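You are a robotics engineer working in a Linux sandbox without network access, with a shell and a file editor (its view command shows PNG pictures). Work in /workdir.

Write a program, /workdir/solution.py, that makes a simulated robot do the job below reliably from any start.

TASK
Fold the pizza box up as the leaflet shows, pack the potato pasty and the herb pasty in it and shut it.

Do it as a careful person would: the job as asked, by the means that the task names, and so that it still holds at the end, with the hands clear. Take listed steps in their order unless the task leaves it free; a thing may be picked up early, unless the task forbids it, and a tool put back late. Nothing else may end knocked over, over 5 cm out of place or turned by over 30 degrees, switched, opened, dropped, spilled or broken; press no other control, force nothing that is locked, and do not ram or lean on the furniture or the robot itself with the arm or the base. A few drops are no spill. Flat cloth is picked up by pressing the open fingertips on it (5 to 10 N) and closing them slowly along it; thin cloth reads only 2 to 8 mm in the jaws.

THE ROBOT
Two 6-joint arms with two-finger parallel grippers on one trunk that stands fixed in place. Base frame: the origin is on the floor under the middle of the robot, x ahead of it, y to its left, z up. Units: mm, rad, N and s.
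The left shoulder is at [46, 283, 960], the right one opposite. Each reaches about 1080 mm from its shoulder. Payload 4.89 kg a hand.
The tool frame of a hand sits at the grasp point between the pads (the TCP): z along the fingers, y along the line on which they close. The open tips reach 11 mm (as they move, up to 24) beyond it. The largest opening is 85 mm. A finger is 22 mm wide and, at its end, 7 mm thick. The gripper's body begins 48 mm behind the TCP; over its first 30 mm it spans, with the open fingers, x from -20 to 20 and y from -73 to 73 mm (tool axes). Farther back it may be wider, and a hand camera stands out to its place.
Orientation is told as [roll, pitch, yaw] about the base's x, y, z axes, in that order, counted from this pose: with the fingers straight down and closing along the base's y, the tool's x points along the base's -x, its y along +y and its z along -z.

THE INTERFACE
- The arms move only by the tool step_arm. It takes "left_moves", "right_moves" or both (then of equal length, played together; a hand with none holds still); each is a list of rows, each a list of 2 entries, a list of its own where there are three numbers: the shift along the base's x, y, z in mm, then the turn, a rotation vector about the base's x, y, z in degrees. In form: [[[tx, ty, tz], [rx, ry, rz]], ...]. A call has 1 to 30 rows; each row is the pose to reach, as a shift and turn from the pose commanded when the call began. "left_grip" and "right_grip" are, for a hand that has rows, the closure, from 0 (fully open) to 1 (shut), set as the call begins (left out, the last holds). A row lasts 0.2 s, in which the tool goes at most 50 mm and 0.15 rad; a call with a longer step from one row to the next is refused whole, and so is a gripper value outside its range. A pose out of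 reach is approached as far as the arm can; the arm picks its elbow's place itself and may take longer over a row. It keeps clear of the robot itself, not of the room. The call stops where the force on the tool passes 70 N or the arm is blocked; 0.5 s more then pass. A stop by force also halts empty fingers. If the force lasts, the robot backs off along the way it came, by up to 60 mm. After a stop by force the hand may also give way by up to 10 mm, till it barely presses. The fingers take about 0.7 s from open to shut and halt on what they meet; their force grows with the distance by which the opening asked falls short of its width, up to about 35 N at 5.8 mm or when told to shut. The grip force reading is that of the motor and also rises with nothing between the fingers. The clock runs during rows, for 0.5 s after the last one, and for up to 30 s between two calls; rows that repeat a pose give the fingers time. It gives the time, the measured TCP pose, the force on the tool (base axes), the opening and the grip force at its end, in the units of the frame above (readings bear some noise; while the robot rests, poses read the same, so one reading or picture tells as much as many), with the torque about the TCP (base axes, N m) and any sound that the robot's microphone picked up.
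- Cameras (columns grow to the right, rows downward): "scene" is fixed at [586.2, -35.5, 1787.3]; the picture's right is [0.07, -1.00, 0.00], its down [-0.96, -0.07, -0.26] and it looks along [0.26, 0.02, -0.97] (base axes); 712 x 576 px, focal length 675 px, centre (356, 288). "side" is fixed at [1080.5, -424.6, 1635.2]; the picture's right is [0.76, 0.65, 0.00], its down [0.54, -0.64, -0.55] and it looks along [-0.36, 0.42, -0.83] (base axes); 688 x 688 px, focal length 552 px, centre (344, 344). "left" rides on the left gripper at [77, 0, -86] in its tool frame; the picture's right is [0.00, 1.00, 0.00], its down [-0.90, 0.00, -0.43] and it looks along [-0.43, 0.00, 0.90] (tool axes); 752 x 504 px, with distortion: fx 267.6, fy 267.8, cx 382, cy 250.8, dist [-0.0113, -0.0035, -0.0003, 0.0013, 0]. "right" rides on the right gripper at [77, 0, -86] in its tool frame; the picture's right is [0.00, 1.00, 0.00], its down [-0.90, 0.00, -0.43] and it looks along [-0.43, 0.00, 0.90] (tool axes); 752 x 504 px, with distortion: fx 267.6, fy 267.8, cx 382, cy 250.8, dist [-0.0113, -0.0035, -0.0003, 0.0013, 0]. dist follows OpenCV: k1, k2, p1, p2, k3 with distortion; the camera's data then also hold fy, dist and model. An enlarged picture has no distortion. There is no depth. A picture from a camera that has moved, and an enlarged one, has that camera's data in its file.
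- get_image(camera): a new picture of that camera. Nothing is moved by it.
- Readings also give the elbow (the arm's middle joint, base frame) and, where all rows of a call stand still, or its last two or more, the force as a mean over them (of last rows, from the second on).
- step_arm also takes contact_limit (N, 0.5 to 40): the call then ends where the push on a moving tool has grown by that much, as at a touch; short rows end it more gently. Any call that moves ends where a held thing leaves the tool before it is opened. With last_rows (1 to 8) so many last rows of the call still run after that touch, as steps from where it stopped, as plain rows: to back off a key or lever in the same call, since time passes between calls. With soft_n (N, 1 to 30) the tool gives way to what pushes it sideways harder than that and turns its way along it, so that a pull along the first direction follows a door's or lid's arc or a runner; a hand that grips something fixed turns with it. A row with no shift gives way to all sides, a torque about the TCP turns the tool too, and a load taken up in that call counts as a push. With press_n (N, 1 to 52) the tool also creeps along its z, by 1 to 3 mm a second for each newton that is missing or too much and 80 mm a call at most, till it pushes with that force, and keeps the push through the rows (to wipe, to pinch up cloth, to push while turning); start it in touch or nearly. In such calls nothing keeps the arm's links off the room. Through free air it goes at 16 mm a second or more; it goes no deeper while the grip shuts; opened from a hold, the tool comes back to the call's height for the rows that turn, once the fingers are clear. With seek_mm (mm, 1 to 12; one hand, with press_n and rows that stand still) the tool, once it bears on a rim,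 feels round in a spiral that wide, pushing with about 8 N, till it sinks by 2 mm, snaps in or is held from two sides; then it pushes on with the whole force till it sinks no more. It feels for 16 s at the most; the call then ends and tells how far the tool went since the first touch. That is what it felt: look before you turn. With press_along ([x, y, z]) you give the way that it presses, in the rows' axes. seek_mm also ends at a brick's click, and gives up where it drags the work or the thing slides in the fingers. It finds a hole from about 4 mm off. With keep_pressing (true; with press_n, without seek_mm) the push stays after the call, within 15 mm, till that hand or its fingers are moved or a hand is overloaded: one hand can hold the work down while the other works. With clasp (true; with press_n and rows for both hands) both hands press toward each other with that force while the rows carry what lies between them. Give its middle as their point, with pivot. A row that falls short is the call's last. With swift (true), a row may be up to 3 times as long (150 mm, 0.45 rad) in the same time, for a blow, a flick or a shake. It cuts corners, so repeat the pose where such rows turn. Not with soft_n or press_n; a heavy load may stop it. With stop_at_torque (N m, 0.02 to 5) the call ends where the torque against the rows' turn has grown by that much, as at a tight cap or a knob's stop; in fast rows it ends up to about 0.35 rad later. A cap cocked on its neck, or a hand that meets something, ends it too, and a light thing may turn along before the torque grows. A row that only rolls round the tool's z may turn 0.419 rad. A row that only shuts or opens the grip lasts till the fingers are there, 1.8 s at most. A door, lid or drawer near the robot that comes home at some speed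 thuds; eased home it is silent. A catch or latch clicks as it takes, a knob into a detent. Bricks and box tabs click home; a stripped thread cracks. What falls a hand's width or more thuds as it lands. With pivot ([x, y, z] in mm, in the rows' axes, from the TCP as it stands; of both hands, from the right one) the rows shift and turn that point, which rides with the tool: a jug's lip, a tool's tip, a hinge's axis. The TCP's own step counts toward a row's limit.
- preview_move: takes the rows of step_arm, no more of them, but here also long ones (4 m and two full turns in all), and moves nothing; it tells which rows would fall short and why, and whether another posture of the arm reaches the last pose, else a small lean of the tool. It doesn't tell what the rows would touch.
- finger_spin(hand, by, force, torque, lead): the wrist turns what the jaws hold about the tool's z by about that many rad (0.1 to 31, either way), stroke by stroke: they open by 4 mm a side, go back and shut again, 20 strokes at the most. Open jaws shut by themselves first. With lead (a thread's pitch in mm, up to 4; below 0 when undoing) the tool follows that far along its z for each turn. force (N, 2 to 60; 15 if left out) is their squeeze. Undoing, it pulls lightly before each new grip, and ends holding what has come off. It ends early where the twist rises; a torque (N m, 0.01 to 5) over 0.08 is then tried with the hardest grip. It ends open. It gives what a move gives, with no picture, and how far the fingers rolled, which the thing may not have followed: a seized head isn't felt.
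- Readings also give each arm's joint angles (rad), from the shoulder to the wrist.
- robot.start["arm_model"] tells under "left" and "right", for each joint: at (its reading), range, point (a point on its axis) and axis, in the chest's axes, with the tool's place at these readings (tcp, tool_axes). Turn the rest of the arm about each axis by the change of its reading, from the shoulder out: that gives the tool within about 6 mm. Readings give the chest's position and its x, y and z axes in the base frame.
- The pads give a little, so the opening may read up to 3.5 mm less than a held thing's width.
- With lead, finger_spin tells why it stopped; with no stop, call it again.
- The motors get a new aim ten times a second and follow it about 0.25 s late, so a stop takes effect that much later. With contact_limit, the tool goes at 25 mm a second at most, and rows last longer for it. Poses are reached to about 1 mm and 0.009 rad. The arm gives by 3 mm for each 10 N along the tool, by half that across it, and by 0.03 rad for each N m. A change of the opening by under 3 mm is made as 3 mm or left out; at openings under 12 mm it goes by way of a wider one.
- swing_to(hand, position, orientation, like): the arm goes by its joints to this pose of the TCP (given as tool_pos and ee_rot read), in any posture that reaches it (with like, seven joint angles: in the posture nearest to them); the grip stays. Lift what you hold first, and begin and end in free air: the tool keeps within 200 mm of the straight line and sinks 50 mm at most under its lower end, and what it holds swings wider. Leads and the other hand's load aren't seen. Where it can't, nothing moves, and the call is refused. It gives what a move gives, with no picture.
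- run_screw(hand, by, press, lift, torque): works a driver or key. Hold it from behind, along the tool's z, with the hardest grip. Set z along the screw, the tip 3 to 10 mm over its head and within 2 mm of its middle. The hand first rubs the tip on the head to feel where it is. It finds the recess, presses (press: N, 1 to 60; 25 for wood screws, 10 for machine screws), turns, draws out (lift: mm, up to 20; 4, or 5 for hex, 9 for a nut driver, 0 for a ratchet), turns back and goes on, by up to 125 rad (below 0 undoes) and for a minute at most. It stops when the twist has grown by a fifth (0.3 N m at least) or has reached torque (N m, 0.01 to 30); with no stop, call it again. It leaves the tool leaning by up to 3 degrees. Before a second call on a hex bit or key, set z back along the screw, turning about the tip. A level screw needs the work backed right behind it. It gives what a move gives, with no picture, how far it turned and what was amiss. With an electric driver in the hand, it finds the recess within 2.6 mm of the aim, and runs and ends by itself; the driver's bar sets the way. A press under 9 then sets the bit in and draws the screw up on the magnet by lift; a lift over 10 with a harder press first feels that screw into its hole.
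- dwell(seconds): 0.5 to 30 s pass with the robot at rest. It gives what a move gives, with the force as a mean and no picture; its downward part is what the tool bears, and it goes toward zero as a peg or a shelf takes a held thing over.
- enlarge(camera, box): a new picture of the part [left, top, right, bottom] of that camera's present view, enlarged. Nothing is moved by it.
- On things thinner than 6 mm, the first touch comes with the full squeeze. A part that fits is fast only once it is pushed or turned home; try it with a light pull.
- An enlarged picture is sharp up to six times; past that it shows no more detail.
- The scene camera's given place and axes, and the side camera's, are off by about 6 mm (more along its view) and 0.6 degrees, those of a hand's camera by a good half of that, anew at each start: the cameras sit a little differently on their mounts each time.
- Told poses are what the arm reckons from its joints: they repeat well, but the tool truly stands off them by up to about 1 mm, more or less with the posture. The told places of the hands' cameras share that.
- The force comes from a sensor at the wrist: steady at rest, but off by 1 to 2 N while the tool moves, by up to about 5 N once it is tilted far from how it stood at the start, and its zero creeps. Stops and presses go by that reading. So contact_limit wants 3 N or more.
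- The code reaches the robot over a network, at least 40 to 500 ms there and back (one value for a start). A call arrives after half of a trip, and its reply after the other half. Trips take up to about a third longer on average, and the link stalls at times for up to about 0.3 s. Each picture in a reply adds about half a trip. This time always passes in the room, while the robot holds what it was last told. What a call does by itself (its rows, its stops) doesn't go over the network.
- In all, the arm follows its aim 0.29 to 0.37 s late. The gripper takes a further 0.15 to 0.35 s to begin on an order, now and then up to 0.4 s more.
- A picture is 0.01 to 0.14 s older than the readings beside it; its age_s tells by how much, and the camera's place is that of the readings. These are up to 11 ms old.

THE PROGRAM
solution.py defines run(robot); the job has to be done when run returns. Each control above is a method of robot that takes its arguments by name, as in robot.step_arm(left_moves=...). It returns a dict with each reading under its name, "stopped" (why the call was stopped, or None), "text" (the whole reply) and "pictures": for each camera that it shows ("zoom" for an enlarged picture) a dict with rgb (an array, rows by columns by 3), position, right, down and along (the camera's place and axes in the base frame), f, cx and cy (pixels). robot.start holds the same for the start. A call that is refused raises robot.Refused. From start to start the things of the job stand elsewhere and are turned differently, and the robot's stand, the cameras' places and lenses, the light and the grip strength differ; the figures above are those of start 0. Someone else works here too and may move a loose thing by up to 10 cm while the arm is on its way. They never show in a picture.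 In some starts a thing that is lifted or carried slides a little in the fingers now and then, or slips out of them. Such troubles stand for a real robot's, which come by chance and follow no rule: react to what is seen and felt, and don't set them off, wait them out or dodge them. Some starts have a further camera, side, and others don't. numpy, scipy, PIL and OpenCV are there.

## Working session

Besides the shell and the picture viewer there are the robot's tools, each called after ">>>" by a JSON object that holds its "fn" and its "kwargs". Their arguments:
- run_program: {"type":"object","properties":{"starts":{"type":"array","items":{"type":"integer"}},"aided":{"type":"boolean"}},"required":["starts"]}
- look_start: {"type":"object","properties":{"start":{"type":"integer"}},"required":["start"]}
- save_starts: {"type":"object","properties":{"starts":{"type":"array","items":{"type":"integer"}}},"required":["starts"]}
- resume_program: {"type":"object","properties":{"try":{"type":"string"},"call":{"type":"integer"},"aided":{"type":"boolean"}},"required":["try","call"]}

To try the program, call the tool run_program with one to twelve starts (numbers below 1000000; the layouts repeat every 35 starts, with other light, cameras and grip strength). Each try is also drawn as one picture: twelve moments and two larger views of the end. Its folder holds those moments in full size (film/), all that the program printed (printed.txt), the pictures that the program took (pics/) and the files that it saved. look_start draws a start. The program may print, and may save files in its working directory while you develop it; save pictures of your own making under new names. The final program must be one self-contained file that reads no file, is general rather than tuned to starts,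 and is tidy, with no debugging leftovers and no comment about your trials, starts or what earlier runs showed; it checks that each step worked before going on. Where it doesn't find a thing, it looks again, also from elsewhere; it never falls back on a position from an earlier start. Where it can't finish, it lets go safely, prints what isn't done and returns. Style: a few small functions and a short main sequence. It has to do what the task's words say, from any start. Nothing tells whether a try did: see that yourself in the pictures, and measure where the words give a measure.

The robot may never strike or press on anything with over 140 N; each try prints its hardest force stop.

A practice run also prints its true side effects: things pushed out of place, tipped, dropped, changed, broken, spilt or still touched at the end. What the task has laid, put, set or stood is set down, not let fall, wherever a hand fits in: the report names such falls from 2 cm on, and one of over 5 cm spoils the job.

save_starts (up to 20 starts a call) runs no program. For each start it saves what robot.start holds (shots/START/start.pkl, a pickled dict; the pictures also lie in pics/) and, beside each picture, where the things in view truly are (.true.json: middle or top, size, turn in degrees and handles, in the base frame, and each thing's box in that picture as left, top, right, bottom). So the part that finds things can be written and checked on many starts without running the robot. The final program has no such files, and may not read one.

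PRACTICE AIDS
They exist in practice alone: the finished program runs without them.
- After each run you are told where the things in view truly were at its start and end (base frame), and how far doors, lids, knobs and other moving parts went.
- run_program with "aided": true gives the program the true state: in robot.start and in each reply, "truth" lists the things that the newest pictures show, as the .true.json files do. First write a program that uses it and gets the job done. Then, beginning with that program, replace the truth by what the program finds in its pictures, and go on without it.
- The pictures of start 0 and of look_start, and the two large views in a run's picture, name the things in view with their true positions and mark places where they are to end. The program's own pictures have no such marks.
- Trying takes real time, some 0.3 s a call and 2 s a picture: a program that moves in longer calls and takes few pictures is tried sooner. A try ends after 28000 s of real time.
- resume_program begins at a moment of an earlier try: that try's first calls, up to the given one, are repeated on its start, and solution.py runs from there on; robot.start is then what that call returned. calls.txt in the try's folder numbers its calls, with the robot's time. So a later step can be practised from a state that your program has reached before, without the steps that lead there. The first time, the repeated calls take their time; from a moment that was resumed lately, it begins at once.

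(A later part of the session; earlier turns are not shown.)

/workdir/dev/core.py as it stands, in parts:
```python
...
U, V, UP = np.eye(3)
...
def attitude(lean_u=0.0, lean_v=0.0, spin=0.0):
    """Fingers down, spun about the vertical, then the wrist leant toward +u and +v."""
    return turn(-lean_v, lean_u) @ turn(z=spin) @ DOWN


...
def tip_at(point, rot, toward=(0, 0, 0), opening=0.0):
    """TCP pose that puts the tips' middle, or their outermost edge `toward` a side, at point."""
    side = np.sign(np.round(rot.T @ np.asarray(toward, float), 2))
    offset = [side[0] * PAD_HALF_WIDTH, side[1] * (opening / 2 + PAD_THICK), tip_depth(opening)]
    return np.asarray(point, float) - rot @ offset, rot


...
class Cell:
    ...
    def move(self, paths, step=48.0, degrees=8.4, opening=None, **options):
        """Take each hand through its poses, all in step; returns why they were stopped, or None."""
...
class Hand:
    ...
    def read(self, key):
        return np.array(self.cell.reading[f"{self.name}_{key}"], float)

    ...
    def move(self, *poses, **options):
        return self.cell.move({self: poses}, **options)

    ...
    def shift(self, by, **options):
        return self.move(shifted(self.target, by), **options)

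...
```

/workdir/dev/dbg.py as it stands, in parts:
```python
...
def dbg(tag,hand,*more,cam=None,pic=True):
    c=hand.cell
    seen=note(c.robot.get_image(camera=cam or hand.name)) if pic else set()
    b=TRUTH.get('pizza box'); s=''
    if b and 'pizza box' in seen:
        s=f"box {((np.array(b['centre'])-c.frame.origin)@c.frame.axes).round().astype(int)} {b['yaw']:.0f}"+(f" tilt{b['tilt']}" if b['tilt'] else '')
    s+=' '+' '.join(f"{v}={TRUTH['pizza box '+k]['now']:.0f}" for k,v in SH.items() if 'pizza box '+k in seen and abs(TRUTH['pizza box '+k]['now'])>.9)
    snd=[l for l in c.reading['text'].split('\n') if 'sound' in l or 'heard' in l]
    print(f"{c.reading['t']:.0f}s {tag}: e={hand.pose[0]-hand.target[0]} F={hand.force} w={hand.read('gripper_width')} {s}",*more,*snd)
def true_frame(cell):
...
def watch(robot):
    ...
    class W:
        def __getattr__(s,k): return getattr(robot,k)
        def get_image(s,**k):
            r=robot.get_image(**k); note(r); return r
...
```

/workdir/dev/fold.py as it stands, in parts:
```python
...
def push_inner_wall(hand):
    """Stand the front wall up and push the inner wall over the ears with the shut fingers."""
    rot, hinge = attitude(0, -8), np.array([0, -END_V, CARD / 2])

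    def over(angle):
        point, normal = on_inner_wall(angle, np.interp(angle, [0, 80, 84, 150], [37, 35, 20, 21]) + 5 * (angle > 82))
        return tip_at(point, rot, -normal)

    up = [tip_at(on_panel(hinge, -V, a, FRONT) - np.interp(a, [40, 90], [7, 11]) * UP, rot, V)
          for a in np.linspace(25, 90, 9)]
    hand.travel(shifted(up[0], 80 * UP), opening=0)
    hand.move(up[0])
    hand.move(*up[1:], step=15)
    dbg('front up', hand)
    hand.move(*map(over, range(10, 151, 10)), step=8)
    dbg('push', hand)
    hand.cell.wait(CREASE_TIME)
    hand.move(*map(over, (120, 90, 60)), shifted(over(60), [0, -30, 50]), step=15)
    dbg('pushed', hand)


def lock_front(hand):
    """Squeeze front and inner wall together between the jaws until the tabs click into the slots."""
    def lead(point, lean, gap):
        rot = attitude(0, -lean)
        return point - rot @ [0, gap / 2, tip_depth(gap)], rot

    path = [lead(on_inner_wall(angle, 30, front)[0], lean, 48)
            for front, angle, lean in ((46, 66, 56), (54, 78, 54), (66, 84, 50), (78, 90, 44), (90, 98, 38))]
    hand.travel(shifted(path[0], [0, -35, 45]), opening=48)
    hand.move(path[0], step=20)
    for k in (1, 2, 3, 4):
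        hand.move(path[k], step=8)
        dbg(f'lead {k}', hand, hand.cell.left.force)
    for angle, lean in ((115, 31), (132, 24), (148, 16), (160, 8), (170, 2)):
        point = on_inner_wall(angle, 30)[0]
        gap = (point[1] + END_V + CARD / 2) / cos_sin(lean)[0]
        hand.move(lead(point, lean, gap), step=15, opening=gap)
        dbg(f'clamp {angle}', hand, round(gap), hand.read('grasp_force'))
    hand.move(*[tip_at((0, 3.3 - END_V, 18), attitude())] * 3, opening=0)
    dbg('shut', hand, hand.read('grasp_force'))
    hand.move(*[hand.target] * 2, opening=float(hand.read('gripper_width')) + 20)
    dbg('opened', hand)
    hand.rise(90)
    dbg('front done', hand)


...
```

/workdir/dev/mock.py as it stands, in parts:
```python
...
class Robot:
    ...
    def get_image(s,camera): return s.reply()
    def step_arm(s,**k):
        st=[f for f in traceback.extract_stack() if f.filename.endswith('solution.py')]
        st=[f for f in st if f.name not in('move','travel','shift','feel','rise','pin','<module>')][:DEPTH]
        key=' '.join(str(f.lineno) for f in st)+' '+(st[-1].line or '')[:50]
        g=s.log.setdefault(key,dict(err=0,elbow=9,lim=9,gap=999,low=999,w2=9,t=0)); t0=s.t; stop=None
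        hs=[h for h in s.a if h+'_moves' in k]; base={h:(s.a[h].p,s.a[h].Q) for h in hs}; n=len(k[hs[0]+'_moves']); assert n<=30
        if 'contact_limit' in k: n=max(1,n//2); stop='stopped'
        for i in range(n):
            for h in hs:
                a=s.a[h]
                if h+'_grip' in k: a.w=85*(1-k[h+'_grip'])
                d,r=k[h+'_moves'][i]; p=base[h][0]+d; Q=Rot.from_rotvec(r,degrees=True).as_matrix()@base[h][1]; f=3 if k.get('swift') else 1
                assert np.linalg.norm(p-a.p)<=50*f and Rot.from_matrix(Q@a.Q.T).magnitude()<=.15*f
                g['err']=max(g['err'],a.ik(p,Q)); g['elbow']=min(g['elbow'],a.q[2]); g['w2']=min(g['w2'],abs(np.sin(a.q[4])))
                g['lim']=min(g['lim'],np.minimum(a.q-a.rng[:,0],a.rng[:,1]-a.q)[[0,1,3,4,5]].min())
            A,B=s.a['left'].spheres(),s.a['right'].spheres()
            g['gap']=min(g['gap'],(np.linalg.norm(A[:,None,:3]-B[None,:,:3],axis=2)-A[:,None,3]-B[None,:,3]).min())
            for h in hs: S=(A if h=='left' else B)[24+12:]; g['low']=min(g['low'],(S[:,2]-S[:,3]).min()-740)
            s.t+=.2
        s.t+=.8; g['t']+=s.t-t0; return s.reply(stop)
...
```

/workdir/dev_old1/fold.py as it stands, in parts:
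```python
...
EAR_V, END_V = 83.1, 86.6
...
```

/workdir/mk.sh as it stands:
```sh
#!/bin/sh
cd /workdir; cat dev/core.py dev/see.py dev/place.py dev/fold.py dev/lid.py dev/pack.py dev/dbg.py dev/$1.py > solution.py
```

>>> {"fn": "resume_program", "kwargs": {"try": "017_start0", "call": 87, "aided": true}}

```text
start 0: the program ran to its end; ended at 232 s after 54 calls; force stops 0; side effects: none; picture: runs/021_start0/film.png
truly, at the start (base frame, mm): pizza box middle [786.0, 38.0, 741.0], turned 4.0 degrees; potato pasty middle [869.0, -239.0, 763.0], turned -105.0 degrees; pizza box inside top [786.0, 40.0, 743.0], turned 4.0 degrees; herb pasty middle [963.0, -274.0, 763.0], turned -114.0 degrees; pizza box left lid wing middle [673.0, 251.0, 741.0], turned to 0.0 degrees (shut 90.0, open 0.0); pizza box left back ear middle [672.0, 140.0, 741.0], turned to 0.0 degrees (shut 90.0, open 0.0); pizza box lid middle [769.0, 255.0, 741.0], turned to 0.0 degrees (shut 90.0, open 0.0); pizza box back wall middle [778.0, 149.0, 741.0], turned to -0.0 degrees (shut 90.0, open 0.0); pizza box left side middle [680.0, 30.0, 741.0], turned to 0.0 degrees (shut 90.0, open 0.0); pizza box lid flap middle [762.0, 356.0, 741.0], turned to 0.0 degrees (shut 90.0, open 0.0); pizza box left front ear middle [689.0, -82.0, 741.0], turned to -0.0 degrees (shut 90.0, open 0.0); pizza box inner wall middle [799.0, -128.0, 741.0], turned to 0.0 degrees (shut 90.0, open 0.0); pizza box right lid wing middle [865.0, 265.0, 741.0], turned to 0.0 degrees (shut 90.0, open 0.0)
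truly, at the end (base frame, mm): pizza box middle [632.0, 161.0, 741.0], turned 1.0 degrees; potato pasty middle [869.0, -239.0, 763.0], turned -105.0 degrees; pizza box inside top [632.0, 163.0, 743.0], turned 1.0 degrees; herb pasty middle [963.0, -274.0, 763.0], turned -114.0 degrees; pizza box inner wall middle [634.0, 65.0, 798.0], turned to 60.6 degrees (shut 90.0, open 0.0); pizza box wall top middle [634.0, 44.0, 783.0], turned to 39.2 degrees (shut 90.0, open 0.0); pizza box front wall middle [634.0, 59.0, 761.0], turned to 51.4 degrees (shut 90.0, open 0.0); pizza box right front ear middle [691.0, 79.0, 771.0], turned to 89.6 degrees (shut 90.0, open 0.0); pizza box left front ear middle [576.0, 76.0, 771.0], turned to 88.7 degrees (shut 90.0, open 0.0); pizza box right back ear middle [691.0, 254.0, 770.0], turned to 72.4 degrees (shut 90.0, open 0.0); pizza box left back ear middle [571.0, 250.0, 771.0], turned to 75.0 degrees (shut 90.0, open 0.0); pizza box back wall middle [630.0, 272.0, 743.0], turned to 3.4 degrees (shut 90.0, open 0.0); pizza box right side middle [718.0, 162.0, 766.0], turned to 79.5 degrees (shut 90.0, open 0.0); pizza box left side middle [546.0, 160.0, 766.0], turned to 78.6 degrees (shut 90.0, open 0.0); pizza box lid middle [629.0, 378.0, 748.0], turned to -0.9 degrees (shut 90.0, open 0.0); pizza box right lid wing middle [725.0, 383.0, 748.0], turned to 0.1 degrees (shut 90.0, open 0.0)
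truly, parts that move: pizza box left lid wing turns from 90 (shut) to 0 (open) degrees: 0 at the start, 0 to 0.2 on the way, 0.2 at the end; pizza box left back ear turns from 90 (shut) to 0 (open) degrees: 0 at the start, 0 to 94.6 on the way, 75 at the end; pizza box lid turns from 90 (shut) to 0 (open) degrees: 0 at the start, -0.9 to 0 on the way, -0.9 at the end; pizza box back wall turns from 90 (shut) to 0 (open) degrees: -0 at the start, -0 to 22.4 on the way, 3.4 at the end; pizza box left side turns from 90 (shut) to 0 (open) degrees: 0 at the start, 0 to 92 on the way, 78.6 at the end; pizza box lid flap turns from 90 (shut) to 0 (open) degrees: 0 at the start, 0 to 0 on the way, 0 at the end; pizza box left front ear turns from 90 (shut) to 0 (open) degrees: -0 at the start, -0 to 91.8 on the way, 88.7 at the end; pizza box inner wall turns from 90 (shut) to 0 (open) degrees: 0 at the start, 0 to 109.8 on the way, 60.6 at the end
] w=58.0 box [-1  1  1] 0 Ls=87 Rs=88 Lfe=92 Rfe=92 Lbe=93 Rbe=90 T=1 I=1
187s ears pressed: e=[ 1.7 -0.1 -4.2] F=[-0.4  0.3 12.1] w=60.5 box [-1  1  1] 0 Ls=92 Rs=92 Lfe=92 Rfe=92 Lbe=93 Rbe=91 T=1 I=1
193s front up: e=[-0.7 -0.2  0.2] F=[-0.5 -1.7  1.3] w=0.0 box [-1  1  1] 0 Ls=92 Rs=92 Lfe=92 Rfe=92 Lbe=93 Rbe=90 F=86 T=5 I=4
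197s push: e=[-0.3  2.2  3.6] F=[1.6 3.5 6.1] w=0.0 box [-1  1  1] 0 Ls=92 Rs=92 Lfe=92 Rfe=92 Lbe=93 Rbe=91 F=90 T=73 I=74
205s pushed: e=[-0.8 -0.5 -0.3] F=[-0.  -0.4  0. ] w=0.0 box [-1  1  1] 0 Ls=92 Rs=92 Lfe=92 Rfe=92 Lbe=93 Rbe=90 F=51 T=42 I=42
211s lead 1: e=[-0.3 -0.2  0.2] F=[0.2 0.7 0.1] w=47.7 box [-1  1  1] 0 Ls=89 Rs=87 Lfe=92 Rfe=92 Lbe=92 Rbe=90 F=51 T=42 I=42 [ 0.6 -0.2  6.8]
213s lead 2: e=[-0.1 -0.2  0.5] F=[ 0.2  0.4 -0.3] w=47.7 box [-1  1  1] 0 Ls=88 Rs=88 Lfe=92 Rfe=92 Lbe=92 Rbe=90 F=62 T=46 I=44 [-0.2 -0.3  6.8]
214s lead 3: e=[-0.2 -0.6  0.6] F=[ 1.4 -0.5  0.3] w=47.7 box [-1  1  1] 0 Ls=88 Rs=88 Lfe=92 Rfe=92 Lbe=92 Rbe=90 F=72 T=50 I=47 [-0.2 -0.5  7.4]
216s lead 4: e=[-0.1 -1.   1. ] F=[ 1.3 -1.1  2.1] w=48.3 box [-1  1  1] 0 Ls=89 Rs=87 Lfe=92 Rfe=92 Lbe=92 Rbe=90 F=81 T=54 I=52 [-0.5 -0.4  7.1]
217s clamp 115: e=[-0.2  0.4  0.5] F=[-0.4  1.8  2.5] w=42.4 box [-1  4  1] 0 Ls=89 Rs=88 Lfe=90 Rfe=89 Lbe=95 Rbe=92 F=80 T=58 I=64 42 0.9
219s clamp 132: e=[0. 0. 0.] F=[0.9 2.6 1.8] w=35.3 box [-1  3  1] 0 Ls=89 Rs=89 Lfe=89 Rfe=89 Lbe=94 Rbe=92 F=83 T=55 I=79 34 2.2
221s clamp 148: e=[ 0.4 -0.1  0.4] F=[1.  2.4 1.5] w=26.5 box [0 0 1] 0 Ls=89 Rs=89 Lfe=89 Rfe=89 Lbe=92 Rbe=90 F=87 T=61 I=89 26 1.1
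223s clamp 160: e=[ 0.2 -0.5 -0.4] F=[-0.1  0.5  0.6] w=19.5 box [-1  1  2] 0 Ls=90 Rs=89 Lfe=90 Rfe=90 Lbe=92 Rbe=90 F=88 T=66 I=95 20 2.7
224s clamp 170: e=[ 0.2 -1.3 -0.3] F=[ 0.7 -2.3  1.4] w=13.7 box [ 0 -1  1] 0 Ls=90 Rs=89 Lfe=90 Rfe=90 Lbe=92 Rbe=89 F=89 T=69 I=103 15 4.4
226s shut: e=[0.3 0.1 2. ] F=[ 0.4 -1.1  3.9] w=9.7 box [0 0 1] 0 Ls=90 Rs=89 Lfe=90 Rfe=90 Lbe=92 Rbe=90 F=90 T=70 I=110 26.2
228s opened: e=[ 0.1 -0.2  0.4] F=[0.  1.  2.3] w=29.6 box [0 0 1] 0 Ls=90 Rs=89 Lfe=90 Rfe=90 Lbe=92 Rbe=90 F=88 T=66 I=97
230s front done: e=[0. 0. 0.] F=[ 0.7 -1.8  0.2] w=30.0 box [ -1 -25  34] 1 tilt22 Ls=84 Rs=84 Lfe=90 Rfe=89 Lbe=72 Rbe=69 F=78 T=42 I=67 B=22
232s end: e=[0.  0.2 0. ] F=[ 0.5 -0.5  0.3] w=29.2 box [-2 -9  1] 1 Ls=79 Rs=80 Lfe=89 Rfe=90 Lbe=75 Rbe=72 F=51 T=39 I=61 B=3
232s end: e=[0. 0. 0.] F=[0.  0.2 0.1] w=57.1 box [-2 -9  1] 1 Ls=79 Rs=80 Lfe=89 Rfe=90 Lbe=75 Rbe=72 F=51 T=39 I=61 B=3
```

```bash
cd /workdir
python3 - <<'E'
s=open('dev/fold.py').read()
s=s.replace("""    for k in (1, 2, 3, 4):
        hand.move(path[k], step=8)
        dbg(f'lead {k}', hand, hand.cell.left.force)
""","""    hand.move(*path[1:], step=8)
    dbg('lead', hand, hand.cell.left.force)
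""")
s=s.replace("""        dbg(f'clamp {angle}', hand, round(gap), hand.read('grasp_force'))
    hand.move(*[tip_at((0, 3.3 - END_V, 18), attitude())] * 3, opening=0)
    dbg('shut', hand, hand.read('grasp_force'))
    hand.move(*[hand.target] * 2, opening=float(hand.read('gripper_width')) + 20)
""","""    hand.move(*[tip_at((0, 3.3 - END_V, 22), attitude())] * 3, opening=0)
    dbg('shut', hand, hand.read('grasp_force'))
    for _ in range(4):
        hand.shift(-3.5 * UP)
        dbg('down', hand, hand.read('grasp_force'))
    print(hand.cell.reading['text'][-300:], list(hand.cell.reading))
    hand.move(*[hand.target] * 2, opening=50)
""")
open('dev/fold.py','w').write(s)
E
./mk.sh t5
```

```text
(no output)
```

>>> {"fn": "resume_program", "kwargs": {"try": "017_start0", "call": 87, "aided": true}}

```text
start 0: the program ran to its end; ended at 232 s after 51 calls; force stops 0; side effects: none; picture: runs/022_start0/film.png
truly, at the start (base frame, mm): pizza box middle [786.0, 38.0, 741.0], turned 4.0 degrees; potato pasty middle [869.0, -239.0, 763.0], turned -105.0 degrees; pizza box inside top [786.0, 40.0, 743.0], turned 4.0 degrees; herb pasty middle [963.0, -274.0, 763.0], turned -114.0 degrees; pizza box left lid wing middle [673.0, 251.0, 741.0], turned to 0.0 degrees (shut 90.0, open 0.0); pizza box left back ear middle [672.0, 140.0, 741.0], turned to 0.0 degrees (shut 90.0, open 0.0); pizza box lid middle [769.0, 255.0, 741.0], turned to 0.0 degrees (shut 90.0, open 0.0); pizza box back wall middle [778.0, 149.0, 741.0], turned to -0.0 degrees (shut 90.0, open 0.0); pizza box left side middle [680.0, 30.0, 741.0], turned to 0.0 degrees (shut 90.0, open 0.0); pizza box lid flap middle [762.0, 356.0, 741.0], turned to 0.0 degrees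 (shut 90.0, open 0.0); pizza box left front ear middle [689.0, -82.0, 741.0], turned to -0.0 degrees (shut 90.0, open 0.0); pizza box inner wall middle [799.0, -128.0, 741.0], turned to 0.0 degrees (shut 90.0, open 0.0); pizza box right lid wing middle [865.0, 265.0, 741.0], turned to 0.0 degrees (shut 90.0, open 0.0)
truly, at the end (base frame, mm): pizza box middle [632.0, 169.0, 742.0], turned 1.0 degrees; potato pasty middle [869.0, -239.0, 763.0], turned -105.0 degrees; pizza box inside top [632.0, 171.0, 743.0], turned 1.0 degrees; herb pasty middle [963.0, -274.0, 763.0], turned -114.0 degrees; pizza box inner wall middle [634.0, 76.0, 794.0], turned to 69.0 degrees (shut 90.0, open 0.0); pizza box wall top middle [634.0, 53.0, 784.0], turned to 41.1 degrees (shut 90.0, open 0.0); pizza box front wall middle [634.0, 68.0, 761.0], turned to 52.1 degrees (shut 90.0, open 0.0); pizza box right front ear middle [691.0, 87.0, 771.0], turned to 89.5 degrees (shut 90.0, open 0.0); pizza box left front ear middle [576.0, 85.0, 771.0], turned to 89.5 degrees (shut 90.0, open 0.0); pizza box right back ear middle [690.0, 255.0, 771.0], turned to 87.6 degrees (shut 90.0, open 0.0); pizza box left back ear middle [572.0, 252.0, 771.0], turned to 89.5 degrees (shut 90.0, open 0.0); pizza box back wall middle [631.0, 281.0, 742.0], turned to 0.0 degrees (shut 90.0, open 0.0); pizza box right side middle [718.0, 171.0, 766.0], turned to 79.5 degrees (shut 90.0, open 0.0); pizza box left side middle [546.0, 168.0, 766.0], turned to 78.7 degrees (shut 90.0, open 0.0); pizza box lid middle [630.0, 387.0, 742.0], turned to -0.0 degrees (shut 90.0, open 0.0); pizza box right lid wing middle [726.0, 391.0, 742.0], turned to 0.1 degrees (shut 90.0, open 0.0)
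truly, parts that move: pizza box left lid wing turns from 90 (shut) to 0 (open) degrees: 0 at the start, 0 to 0.2 on the way, 0.2 at the end; pizza box left back ear turns from 90 (shut) to 0 (open) degrees: 0 at the start, 0 to 94.8 on the way, 89.5 at the end; pizza box lid turns from 90 (shut) to 0 (open) degrees: 0 at the start, 0 to 0 on the way, -0 at the end; pizza box back wall turns from 90 (shut) to 0 (open) degrees: -0 at the start, -0 to 0.3 on the way, 0 at the end; pizza box left side turns from 90 (shut) to 0 (open) degrees: 0 at the start, 0 to 92 on the way, 78.7 at the end; pizza box lid flap turns from 90 (shut) to 0 (open) degrees: 0 at the start, 0 to 0 on the way, 0 at the end; pizza box left front ear turns from 90 (shut) to 0 (open) degrees: -0 at the start, -0 to 91.8 on the way, 89.5 at the end; pizza box inner wall turns from 90 (shut) to 0 (open) degrees: 0 at the start, 0 to 118.9 on the way, 69 at the end
Lfe=92 Rfe=92 Lbe=93 Rbe=91 T=1 I=1
193s front up: e=[-0.3 -0.4  0.4] F=[-0.1 -0.7  1.2] w=0.0 box [-1  1  1] 0 Ls=92 Rs=92 Lfe=92 Rfe=92 Lbe=93 Rbe=91 F=86 T=5 I=4
197s push: e=[-0.4  1.8  2.7] F=[0.7 3.4 5.9] w=0.0 box [-1  2  1] 0 Ls=92 Rs=92 Lfe=92 Rfe=92 Lbe=92 Rbe=90 F=90 T=72 I=77
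205s pushed: e=[-0.7 -0.1 -0.6] F=[-0.1  0.3  0.3] w=0.0 box [-1  1  1] 0 Ls=92 Rs=92 Lfe=92 Rfe=92 Lbe=92 Rbe=90 F=51 T=41 I=43
210s lead: e=[-0.3 -1.4  1.1] F=[ 0.7 -1.1  2.4] w=48.3 box [-1  1  1] 0 Ls=92 Rs=92 Lfe=92 Rfe=92 Lbe=92 Rbe=90 F=80 T=53 I=54 [ 1.5 -0.1  8.2]
221s shut: e=[-0.1 -0.7 -0.8] F=[ 1.3 -0.2 -0.3] w=9.2 box [-2  0  2] 1 Ls=92 Rs=92 Lfe=90 Rfe=90 Lbe=90 Rbe=88 F=90 T=61 I=119 34.5
222s down: e=[-0.1 -0.9  1.9] F=[ 0.4 -1.2  4.9] w=9.2 box [-2  0  1] 1 Ls=92 Rs=92 Lfe=90 Rfe=90 Lbe=90 Rbe=88 F=90 T=61 I=119 34.6
223s down: e=[-0.1 -0.9  5.3] F=[-2.7 -2.3 12.1] w=9.2 box [-2  0  1] 1 Ls=92 Rs=92 Lfe=90 Rfe=90 Lbe=90 Rbe=88 F=90 T=61 I=119 35.1
224s down: e=[-0.1 -0.9  8.8] F=[-4.8 -3.3 17.2] w=9.2 box [-2  0  1] 1 Ls=92 Rs=92 Lfe=90 Rfe=90 Lbe=90 Rbe=88 F=90 T=61 I=119 34.7
226s down: e=[-0.1 -0.9 12.2] F=[-7.1 -5.2 27.6] w=9.2 box [-2  0  1] 1 Ls=92 Rs=92 Lfe=90 Rfe=90 Lbe=90 Rbe=88 F=90 T=61 I=119 34.6
rasp_force: 34.6
right_joint angles: [0.546, 0.866, 0.0, 1.269, 2.133, 1.573, 0.534]
right_elbow: [333.0, -246.1, 1235.1]
right joints allow a turn about the tool's z of: [2.443, -3.491]
chest position: [-0.7, -0.2, 960.0]
chest axes: [[1.0, 0.0, 0.0008], [0.0, 1.0, 0.0002], [-0.0008, -0.0002, 1.0]] ['stopped', 'text', 't', 'left_tool_pos', 'left_ee_rot', 'left_wrist_force', 'left_still pressing with', 'left_wrist_torque', 'left_gripper_width', 'left_grasp_force', 'left_joint angles', 'left_elbow', 'right_tool_pos', 'right_ee_rot', 'right_wrist_force', 'right_wrist_torque', 'right_gripper_width', 'right_grasp_force', 'right_joint angles', 'right_elbow', "right joints allow a turn about the tool's z of", 'chest position', 'chest axes', 'truth', 'pictures']
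228s opened: e=[-0.2 -0.7 12.7] F=[-0.3 -0.2  1.4] w=49.6 box [-2  0  1] 1 Ls=92 Rs=92 Lfe=90 Rfe=90 Lbe=90 Rbe=88 F=86 T=55 I=90
230s front done: e=[0. 0. 0.] F=[ 0.3 -0.7  0.4] w=49.6 box [-2 -1  1] 1 Ls=92 Rs=92 Lfe=90 Rfe=90 Lbe=90 Rbe=88 F=52 T=41 I=69
232s end: e=[ 0.1  0.1 -0.4] F=[ 0.3 -0.5 -0.2] w=49.6 box [-2 -1  2] 1 Ls=79 Rs=80 Lfe=90 Rfe=90 Lbe=90 Rbe=88 F=52 T=41 I=69
232s end: e=[0. 0. 0.] F=[-0.3  0.2 -0.6] w=58.0 box [-2 -1  2] 1 Ls=79 Rs=80 Lfe=90 Rfe=90 Lbe=90 Rbe=88 F=52 T=41 I=69
```

```bash
cd /workdir
python3 - <<'E'
s=open('dev/fold.py').read()
s=s.replace("""    hand.move(*map(over, range(10, 151, 10)), step=8)
    dbg('push', hand)
""","""    hand.move(*map(over, (10, 20, 26, 30, 33, 36, 39, 42)))
    dbg('push', hand)
    hand.move(*map(over, range(45, 81, 4)))
    dbg('push', hand)
    hand.move(*map(over, range(86, 151, 8)), step=8)
    dbg('push', hand)
""")
s=s.replace("""    for _ in range(4):
        hand.shift(-3.5 * UP)
        dbg('down', hand, hand.read('grasp_force'))
    print(hand.cell.reading['text'][-300:], list(hand.cell.reading))
""","")
s=s.replace("tip_at((0, 3.3 - END_V, 22), attitude())","tip_at((0, 3.3 - END_V, 16), attitude())")
open('dev/fold.py','w').write(s)
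s=open('dev/dbg.py').read()
s=s.replace("""        def get_image(s,**k):""","""        def step_arm(s,**k):
            r=robot.step_arm(**k)
            x=[f"{k}={v}" for k,v in r.items() if not k.startswith(('left','right','chest')) and k not in('stopped','text','t','truth','pictures')]
            h=r['text'].split('\\n')[0]
            if x or any(w in r['text'] for w in('click','thud','sound','hear')): print(f"  {r['t']:.0f}s EXTRA",x,[l for l in r['text'].split('\\n') if any(w in l for w in('click','thud','sound','hear'))])
            return r
        def get_image(s,**k):""")
s=s.replace(",*more,*snd)",",*more)")
open('dev/dbg.py','w').write(s)
E
./mk.sh t5
```

```text
(no output)
```

>>> {"fn": "resume_program", "kwargs": {"try": "017_start0", "call": 87, "aided": true}}

```text
start 0: the program ran to its end; ended at 233 s after 47 calls; force stops 0; side effects: none; picture: runs/023_start0/film.png
truly, at the start (base frame, mm): pizza box middle [786.0, 38.0, 741.0], turned 4.0 degrees; potato pasty middle [869.0, -239.0, 763.0], turned -105.0 degrees; pizza box inside top [786.0, 40.0, 743.0], turned 4.0 degrees; herb pasty middle [963.0, -274.0, 763.0], turned -114.0 degrees; pizza box left lid wing middle [673.0, 251.0, 741.0], turned to 0.0 degrees (shut 90.0, open 0.0); pizza box left back ear middle [672.0, 140.0, 741.0], turned to 0.0 degrees (shut 90.0, open 0.0); pizza box lid middle [769.0, 255.0, 741.0], turned to 0.0 degrees (shut 90.0, open 0.0); pizza box back wall middle [778.0, 149.0, 741.0], turned to -0.0 degrees (shut 90.0, open 0.0); pizza box left side middle [680.0, 30.0, 741.0], turned to 0.0 degrees (shut 90.0, open 0.0); pizza box lid flap middle [762.0, 356.0, 741.0], turned to 0.0 degrees (shut 90.0, open 0.0);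 pizza box left front ear middle [689.0, -82.0, 741.0], turned to -0.0 degrees (shut 90.0, open 0.0); pizza box inner wall middle [799.0, -128.0, 741.0], turned to 0.0 degrees (shut 90.0, open 0.0); pizza box right lid wing middle [865.0, 265.0, 741.0], turned to 0.0 degrees (shut 90.0, open 0.0)
truly, at the end (base frame, mm): pizza box middle [632.0, 170.0, 742.0], turned 1.0 degrees; potato pasty middle [869.0, -239.0, 763.0], turned -105.0 degrees; pizza box inside top [632.0, 172.0, 743.0], turned 1.0 degrees; herb pasty middle [963.0, -274.0, 763.0], turned -114.0 degrees; pizza box inner wall middle [634.0, 76.0, 796.0], turned to 64.9 degrees (shut 90.0, open 0.0); pizza box wall top middle [634.0, 54.0, 784.0], turned to 41.5 degrees (shut 90.0, open 0.0); pizza box front wall middle [634.0, 68.0, 761.0], turned to 51.8 degrees (shut 90.0, open 0.0); pizza box right front ear middle [691.0, 88.0, 771.0], turned to 89.5 degrees (shut 90.0, open 0.0); pizza box left front ear middle [576.0, 86.0, 771.0], turned to 89.5 degrees (shut 90.0, open 0.0); pizza box right back ear middle [690.0, 255.0, 771.0], turned to 89.4 degrees (shut 90.0, open 0.0); pizza box left back ear middle [572.0, 252.0, 771.0], turned to 91.0 degrees (shut 90.0, open 0.0); pizza box back wall middle [630.0, 282.0, 742.0], turned to 0.0 degrees (shut 90.0, open 0.0); pizza box right side middle [718.0, 172.0, 766.0], turned to 79.5 degrees (shut 90.0, open 0.0); pizza box left side middle [546.0, 169.0, 766.0], turned to 78.6 degrees (shut 90.0, open 0.0); pizza box lid middle [629.0, 388.0, 742.0], turned to -0.0 degrees (shut 90.0, open 0.0); pizza box right lid wing middle [725.0, 392.0, 742.0], turned to 0.1 degrees (shut 90.0, open 0.0)
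truly, parts that move: pizza box left lid wing turns from 90 (shut) to 0 (open) degrees: 0 at the start, 0 to 0.2 on the way, 0.2 at the end; pizza box left back ear turns from 90 (shut) to 0 (open) degrees: 0 at the start, 0 to 94.3 on the way, 91 at the end; pizza box lid turns from 90 (shut) to 0 (open) degrees: 0 at the start, 0 to 0 on the way, -0 at the end; pizza box back wall turns from 90 (shut) to 0 (open) degrees: -0 at the start, -0 to 0.1 on the way, 0 at the end; pizza box left side turns from 90 (shut) to 0 (open) degrees: 0 at the start, 0 to 92 on the way, 78.6 at the end; pizza box lid flap turns from 90 (shut) to 0 (open) degrees: 0 at the start, 0 to 0 on the way, 0 at the end; pizza box left front ear turns from 90 (shut) to 0 (open) degrees: -0 at the start, -0 to 91.8 on the way, 89.5 at the end; pizza box inner wall turns from 90 (shut) to 0 (open) degrees: 0 at the start, 0 to 116.5 on the way, 64.9 at the end
176s front lifted: e=[0.1 0.1 0.3] F=[-0.1 -0.2 -0.1] w=0.0 box [0 0 1] 0 Ls=73 Rs=75 Lfe=92 Rfe=92 Lbe=94 Rbe=90 F=86 T=6 I=5
178s front let go: e=[-0.4 -1.  -0.7] F=[-0.1  1.6  0.3] w=0.0 box [0 0 1] 0 Ls=73 Rs=75 Lfe=92 Rfe=92 Lbe=94 Rbe=90 F=41 T=1 I=1
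184s on ears: e=[0.9 0.2 0.4] F=[-0.3 -0.2  0.6] w=84.8 box [0 0 2] 0 Ls=73 Rs=75 Lfe=92 Rfe=92 Lbe=94 Rbe=90 T=1 I=1
  185s EXTRA ['stopped in row 3 (left hand)=the held thing left the tool; the commanded pose is now the measured one'] []
185s ears down: e=[0. 0. 0.] F=[0.6 0.3 2.8] w=58.0 box [-1  1  1] 0 Ls=87 Rs=88 Lfe=92 Rfe=92 Lbe=93 Rbe=90 T=1 I=1
187s ears pressed: e=[ 0.6 -0.3 -5. ] F=[-0.5  0.3 12.4] w=60.5 box [-1  1  1] 0 Ls=92 Rs=92 Lfe=92 Rfe=92 Lbe=93 Rbe=91 T=1 I=1
194s front up: e=[-0.3 -0.5 -0.1] F=[ 0.4 -0.7  1. ] w=0.0 box [-1  1  1] 0 Ls=92 Rs=92 Lfe=92 Rfe=92 Lbe=93 Rbe=91 F=86 T=5 I=4
196s push: e=[ 0.1 -0.9  0.9] F=[-0.6 -2.1  4.4] w=0.0 box [0 0 1] 0 Ls=92 Rs=92 Lfe=92 Rfe=92 Lbe=93 Rbe=91 F=91 T=23 I=13
199s push: e=[0.  0.1 1.7] F=[ 0.7 -0.   5.1] w=0.0 box [0 0 1] 0 Ls=92 Rs=92 Lfe=92 Rfe=92 Lbe=93 Rbe=91 F=91 T=58 I=13
202s push: e=[-0.   1.4  2.1] F=[0.1 3.5 5.7] w=0.0 box [0 0 1] 0 Ls=92 Rs=92 Lfe=92 Rfe=92 Lbe=93 Rbe=90 F=90 T=73 I=78
210s pushed: e=[-0.5 -0.4 -0.5] F=[0.2 0.5 0.6] w=0.0 box [-1  1  1] 0 Ls=92 Rs=92 Lfe=92 Rfe=92 Lbe=92 Rbe=90 F=51 T=41 I=44
217s lead: e=[-0.2 -1.5  0.6] F=[ 0.7 -1.4  2. ] w=48.3 box [-1  1  1] 0 Ls=92 Rs=92 Lfe=92 Rfe=92 Lbe=92 Rbe=90 F=80 T=53 I=55 [ 1.4 -0.9  8.3]
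  218s EXTRA ['stopped in row 1 (right hand)=the held thing left the tool; the commanded pose is now the measured one'] []
  222s EXTRA ['stopped in row 1 (right hand)=the held thing left the tool; the commanded pose is now the measured one'] []
227s shut: e=[-0.1 -0.   3.7] F=[-1.6 -0.9  6.9] w=9.2 box [-1  1  1] 1 Ls=92 Rs=92 Lfe=90 Rfe=90 Lbe=91 Rbe=90 F=90 T=63 I=116 22.6
229s opened: e=[-0.2  0.2  3.6] F=[0.2 0.6 0.9] w=50.4 box [-1  0  1] 1 Ls=92 Rs=92 Lfe=90 Rfe=90 Lbe=91 Rbe=90 F=86 T=57 I=88
231s front done: e=[0. 0. 0.] F=[0.5 0.2 0.3] w=50.4 box [-1  0  1] 1 Ls=92 Rs=92 Lfe=90 Rfe=90 Lbe=91 Rbe=90 F=52 T=42 I=65
233s end: e=[0.  0.1 0.2] F=[0.  0.6 0.4] w=50.4 box [-2  0  2] 1 Ls=79 Rs=80 Lfe=90 Rfe=90 Lbe=91 Rbe=89 F=52 T=42 I=65
233s end: e=[0. 0. 0.] F=[-0.  -0.2 -0.1] w=57.5 box [-2  0  2] 1 Ls=79 Rs=80 Lfe=90 Rfe=90 Lbe=91 Rbe=89 F=52 T=42 I=65
```

```bash
cd /workdir; ls; ls dev runs
```

```text
dev
dev_old1
geo.py
mk.sh
mont.py
outl.py
pics
runs
shots
solution.py
start0
tc.py
top.py
tv.py
dev:
core.py
dbg.py
e1.py
e2.py
e3.py
e4.py
fold.py
lib0.py
lid.py
mock.py
pack.py
place.py
see.py
t1.py
t2.py
t3.py
t4.py
t5.py

runs:
002_start0
003_start0
004_start0
005_start0
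006_start0
007_start0
008_start0
009_start0
010_start0
011_start0
012_start0
013_start0
014_start0
015_start0
016_start0
017_start0
018_start0
019_start0
020_start0
021_start0
022_start0
023_start0
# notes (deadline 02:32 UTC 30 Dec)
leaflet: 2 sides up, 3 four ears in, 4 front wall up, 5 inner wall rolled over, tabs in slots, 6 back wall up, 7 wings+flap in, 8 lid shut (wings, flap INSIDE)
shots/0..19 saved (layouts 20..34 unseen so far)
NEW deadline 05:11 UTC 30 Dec
box frame: origin base centre, v toward lid (yaw0: +y), u = +x at yaw0. table z=740, card 3mm. hinges: sides u=+-81.4 (49 tall), ears v=+-83.1 (55 long), back wall v=86.6, lid v=135.7, flap v=298.5 (40), wings u=+-77 (38), front v=-86.7, top -135.7, inner -142.3 (len ~48)
pasties 109x52x22 on board (top z 752), 100 apart. box x 730..850,y -40..262,yaw -29..50. arms UR5e, axis1 at (60,+-420), tool-down reach ~920
```

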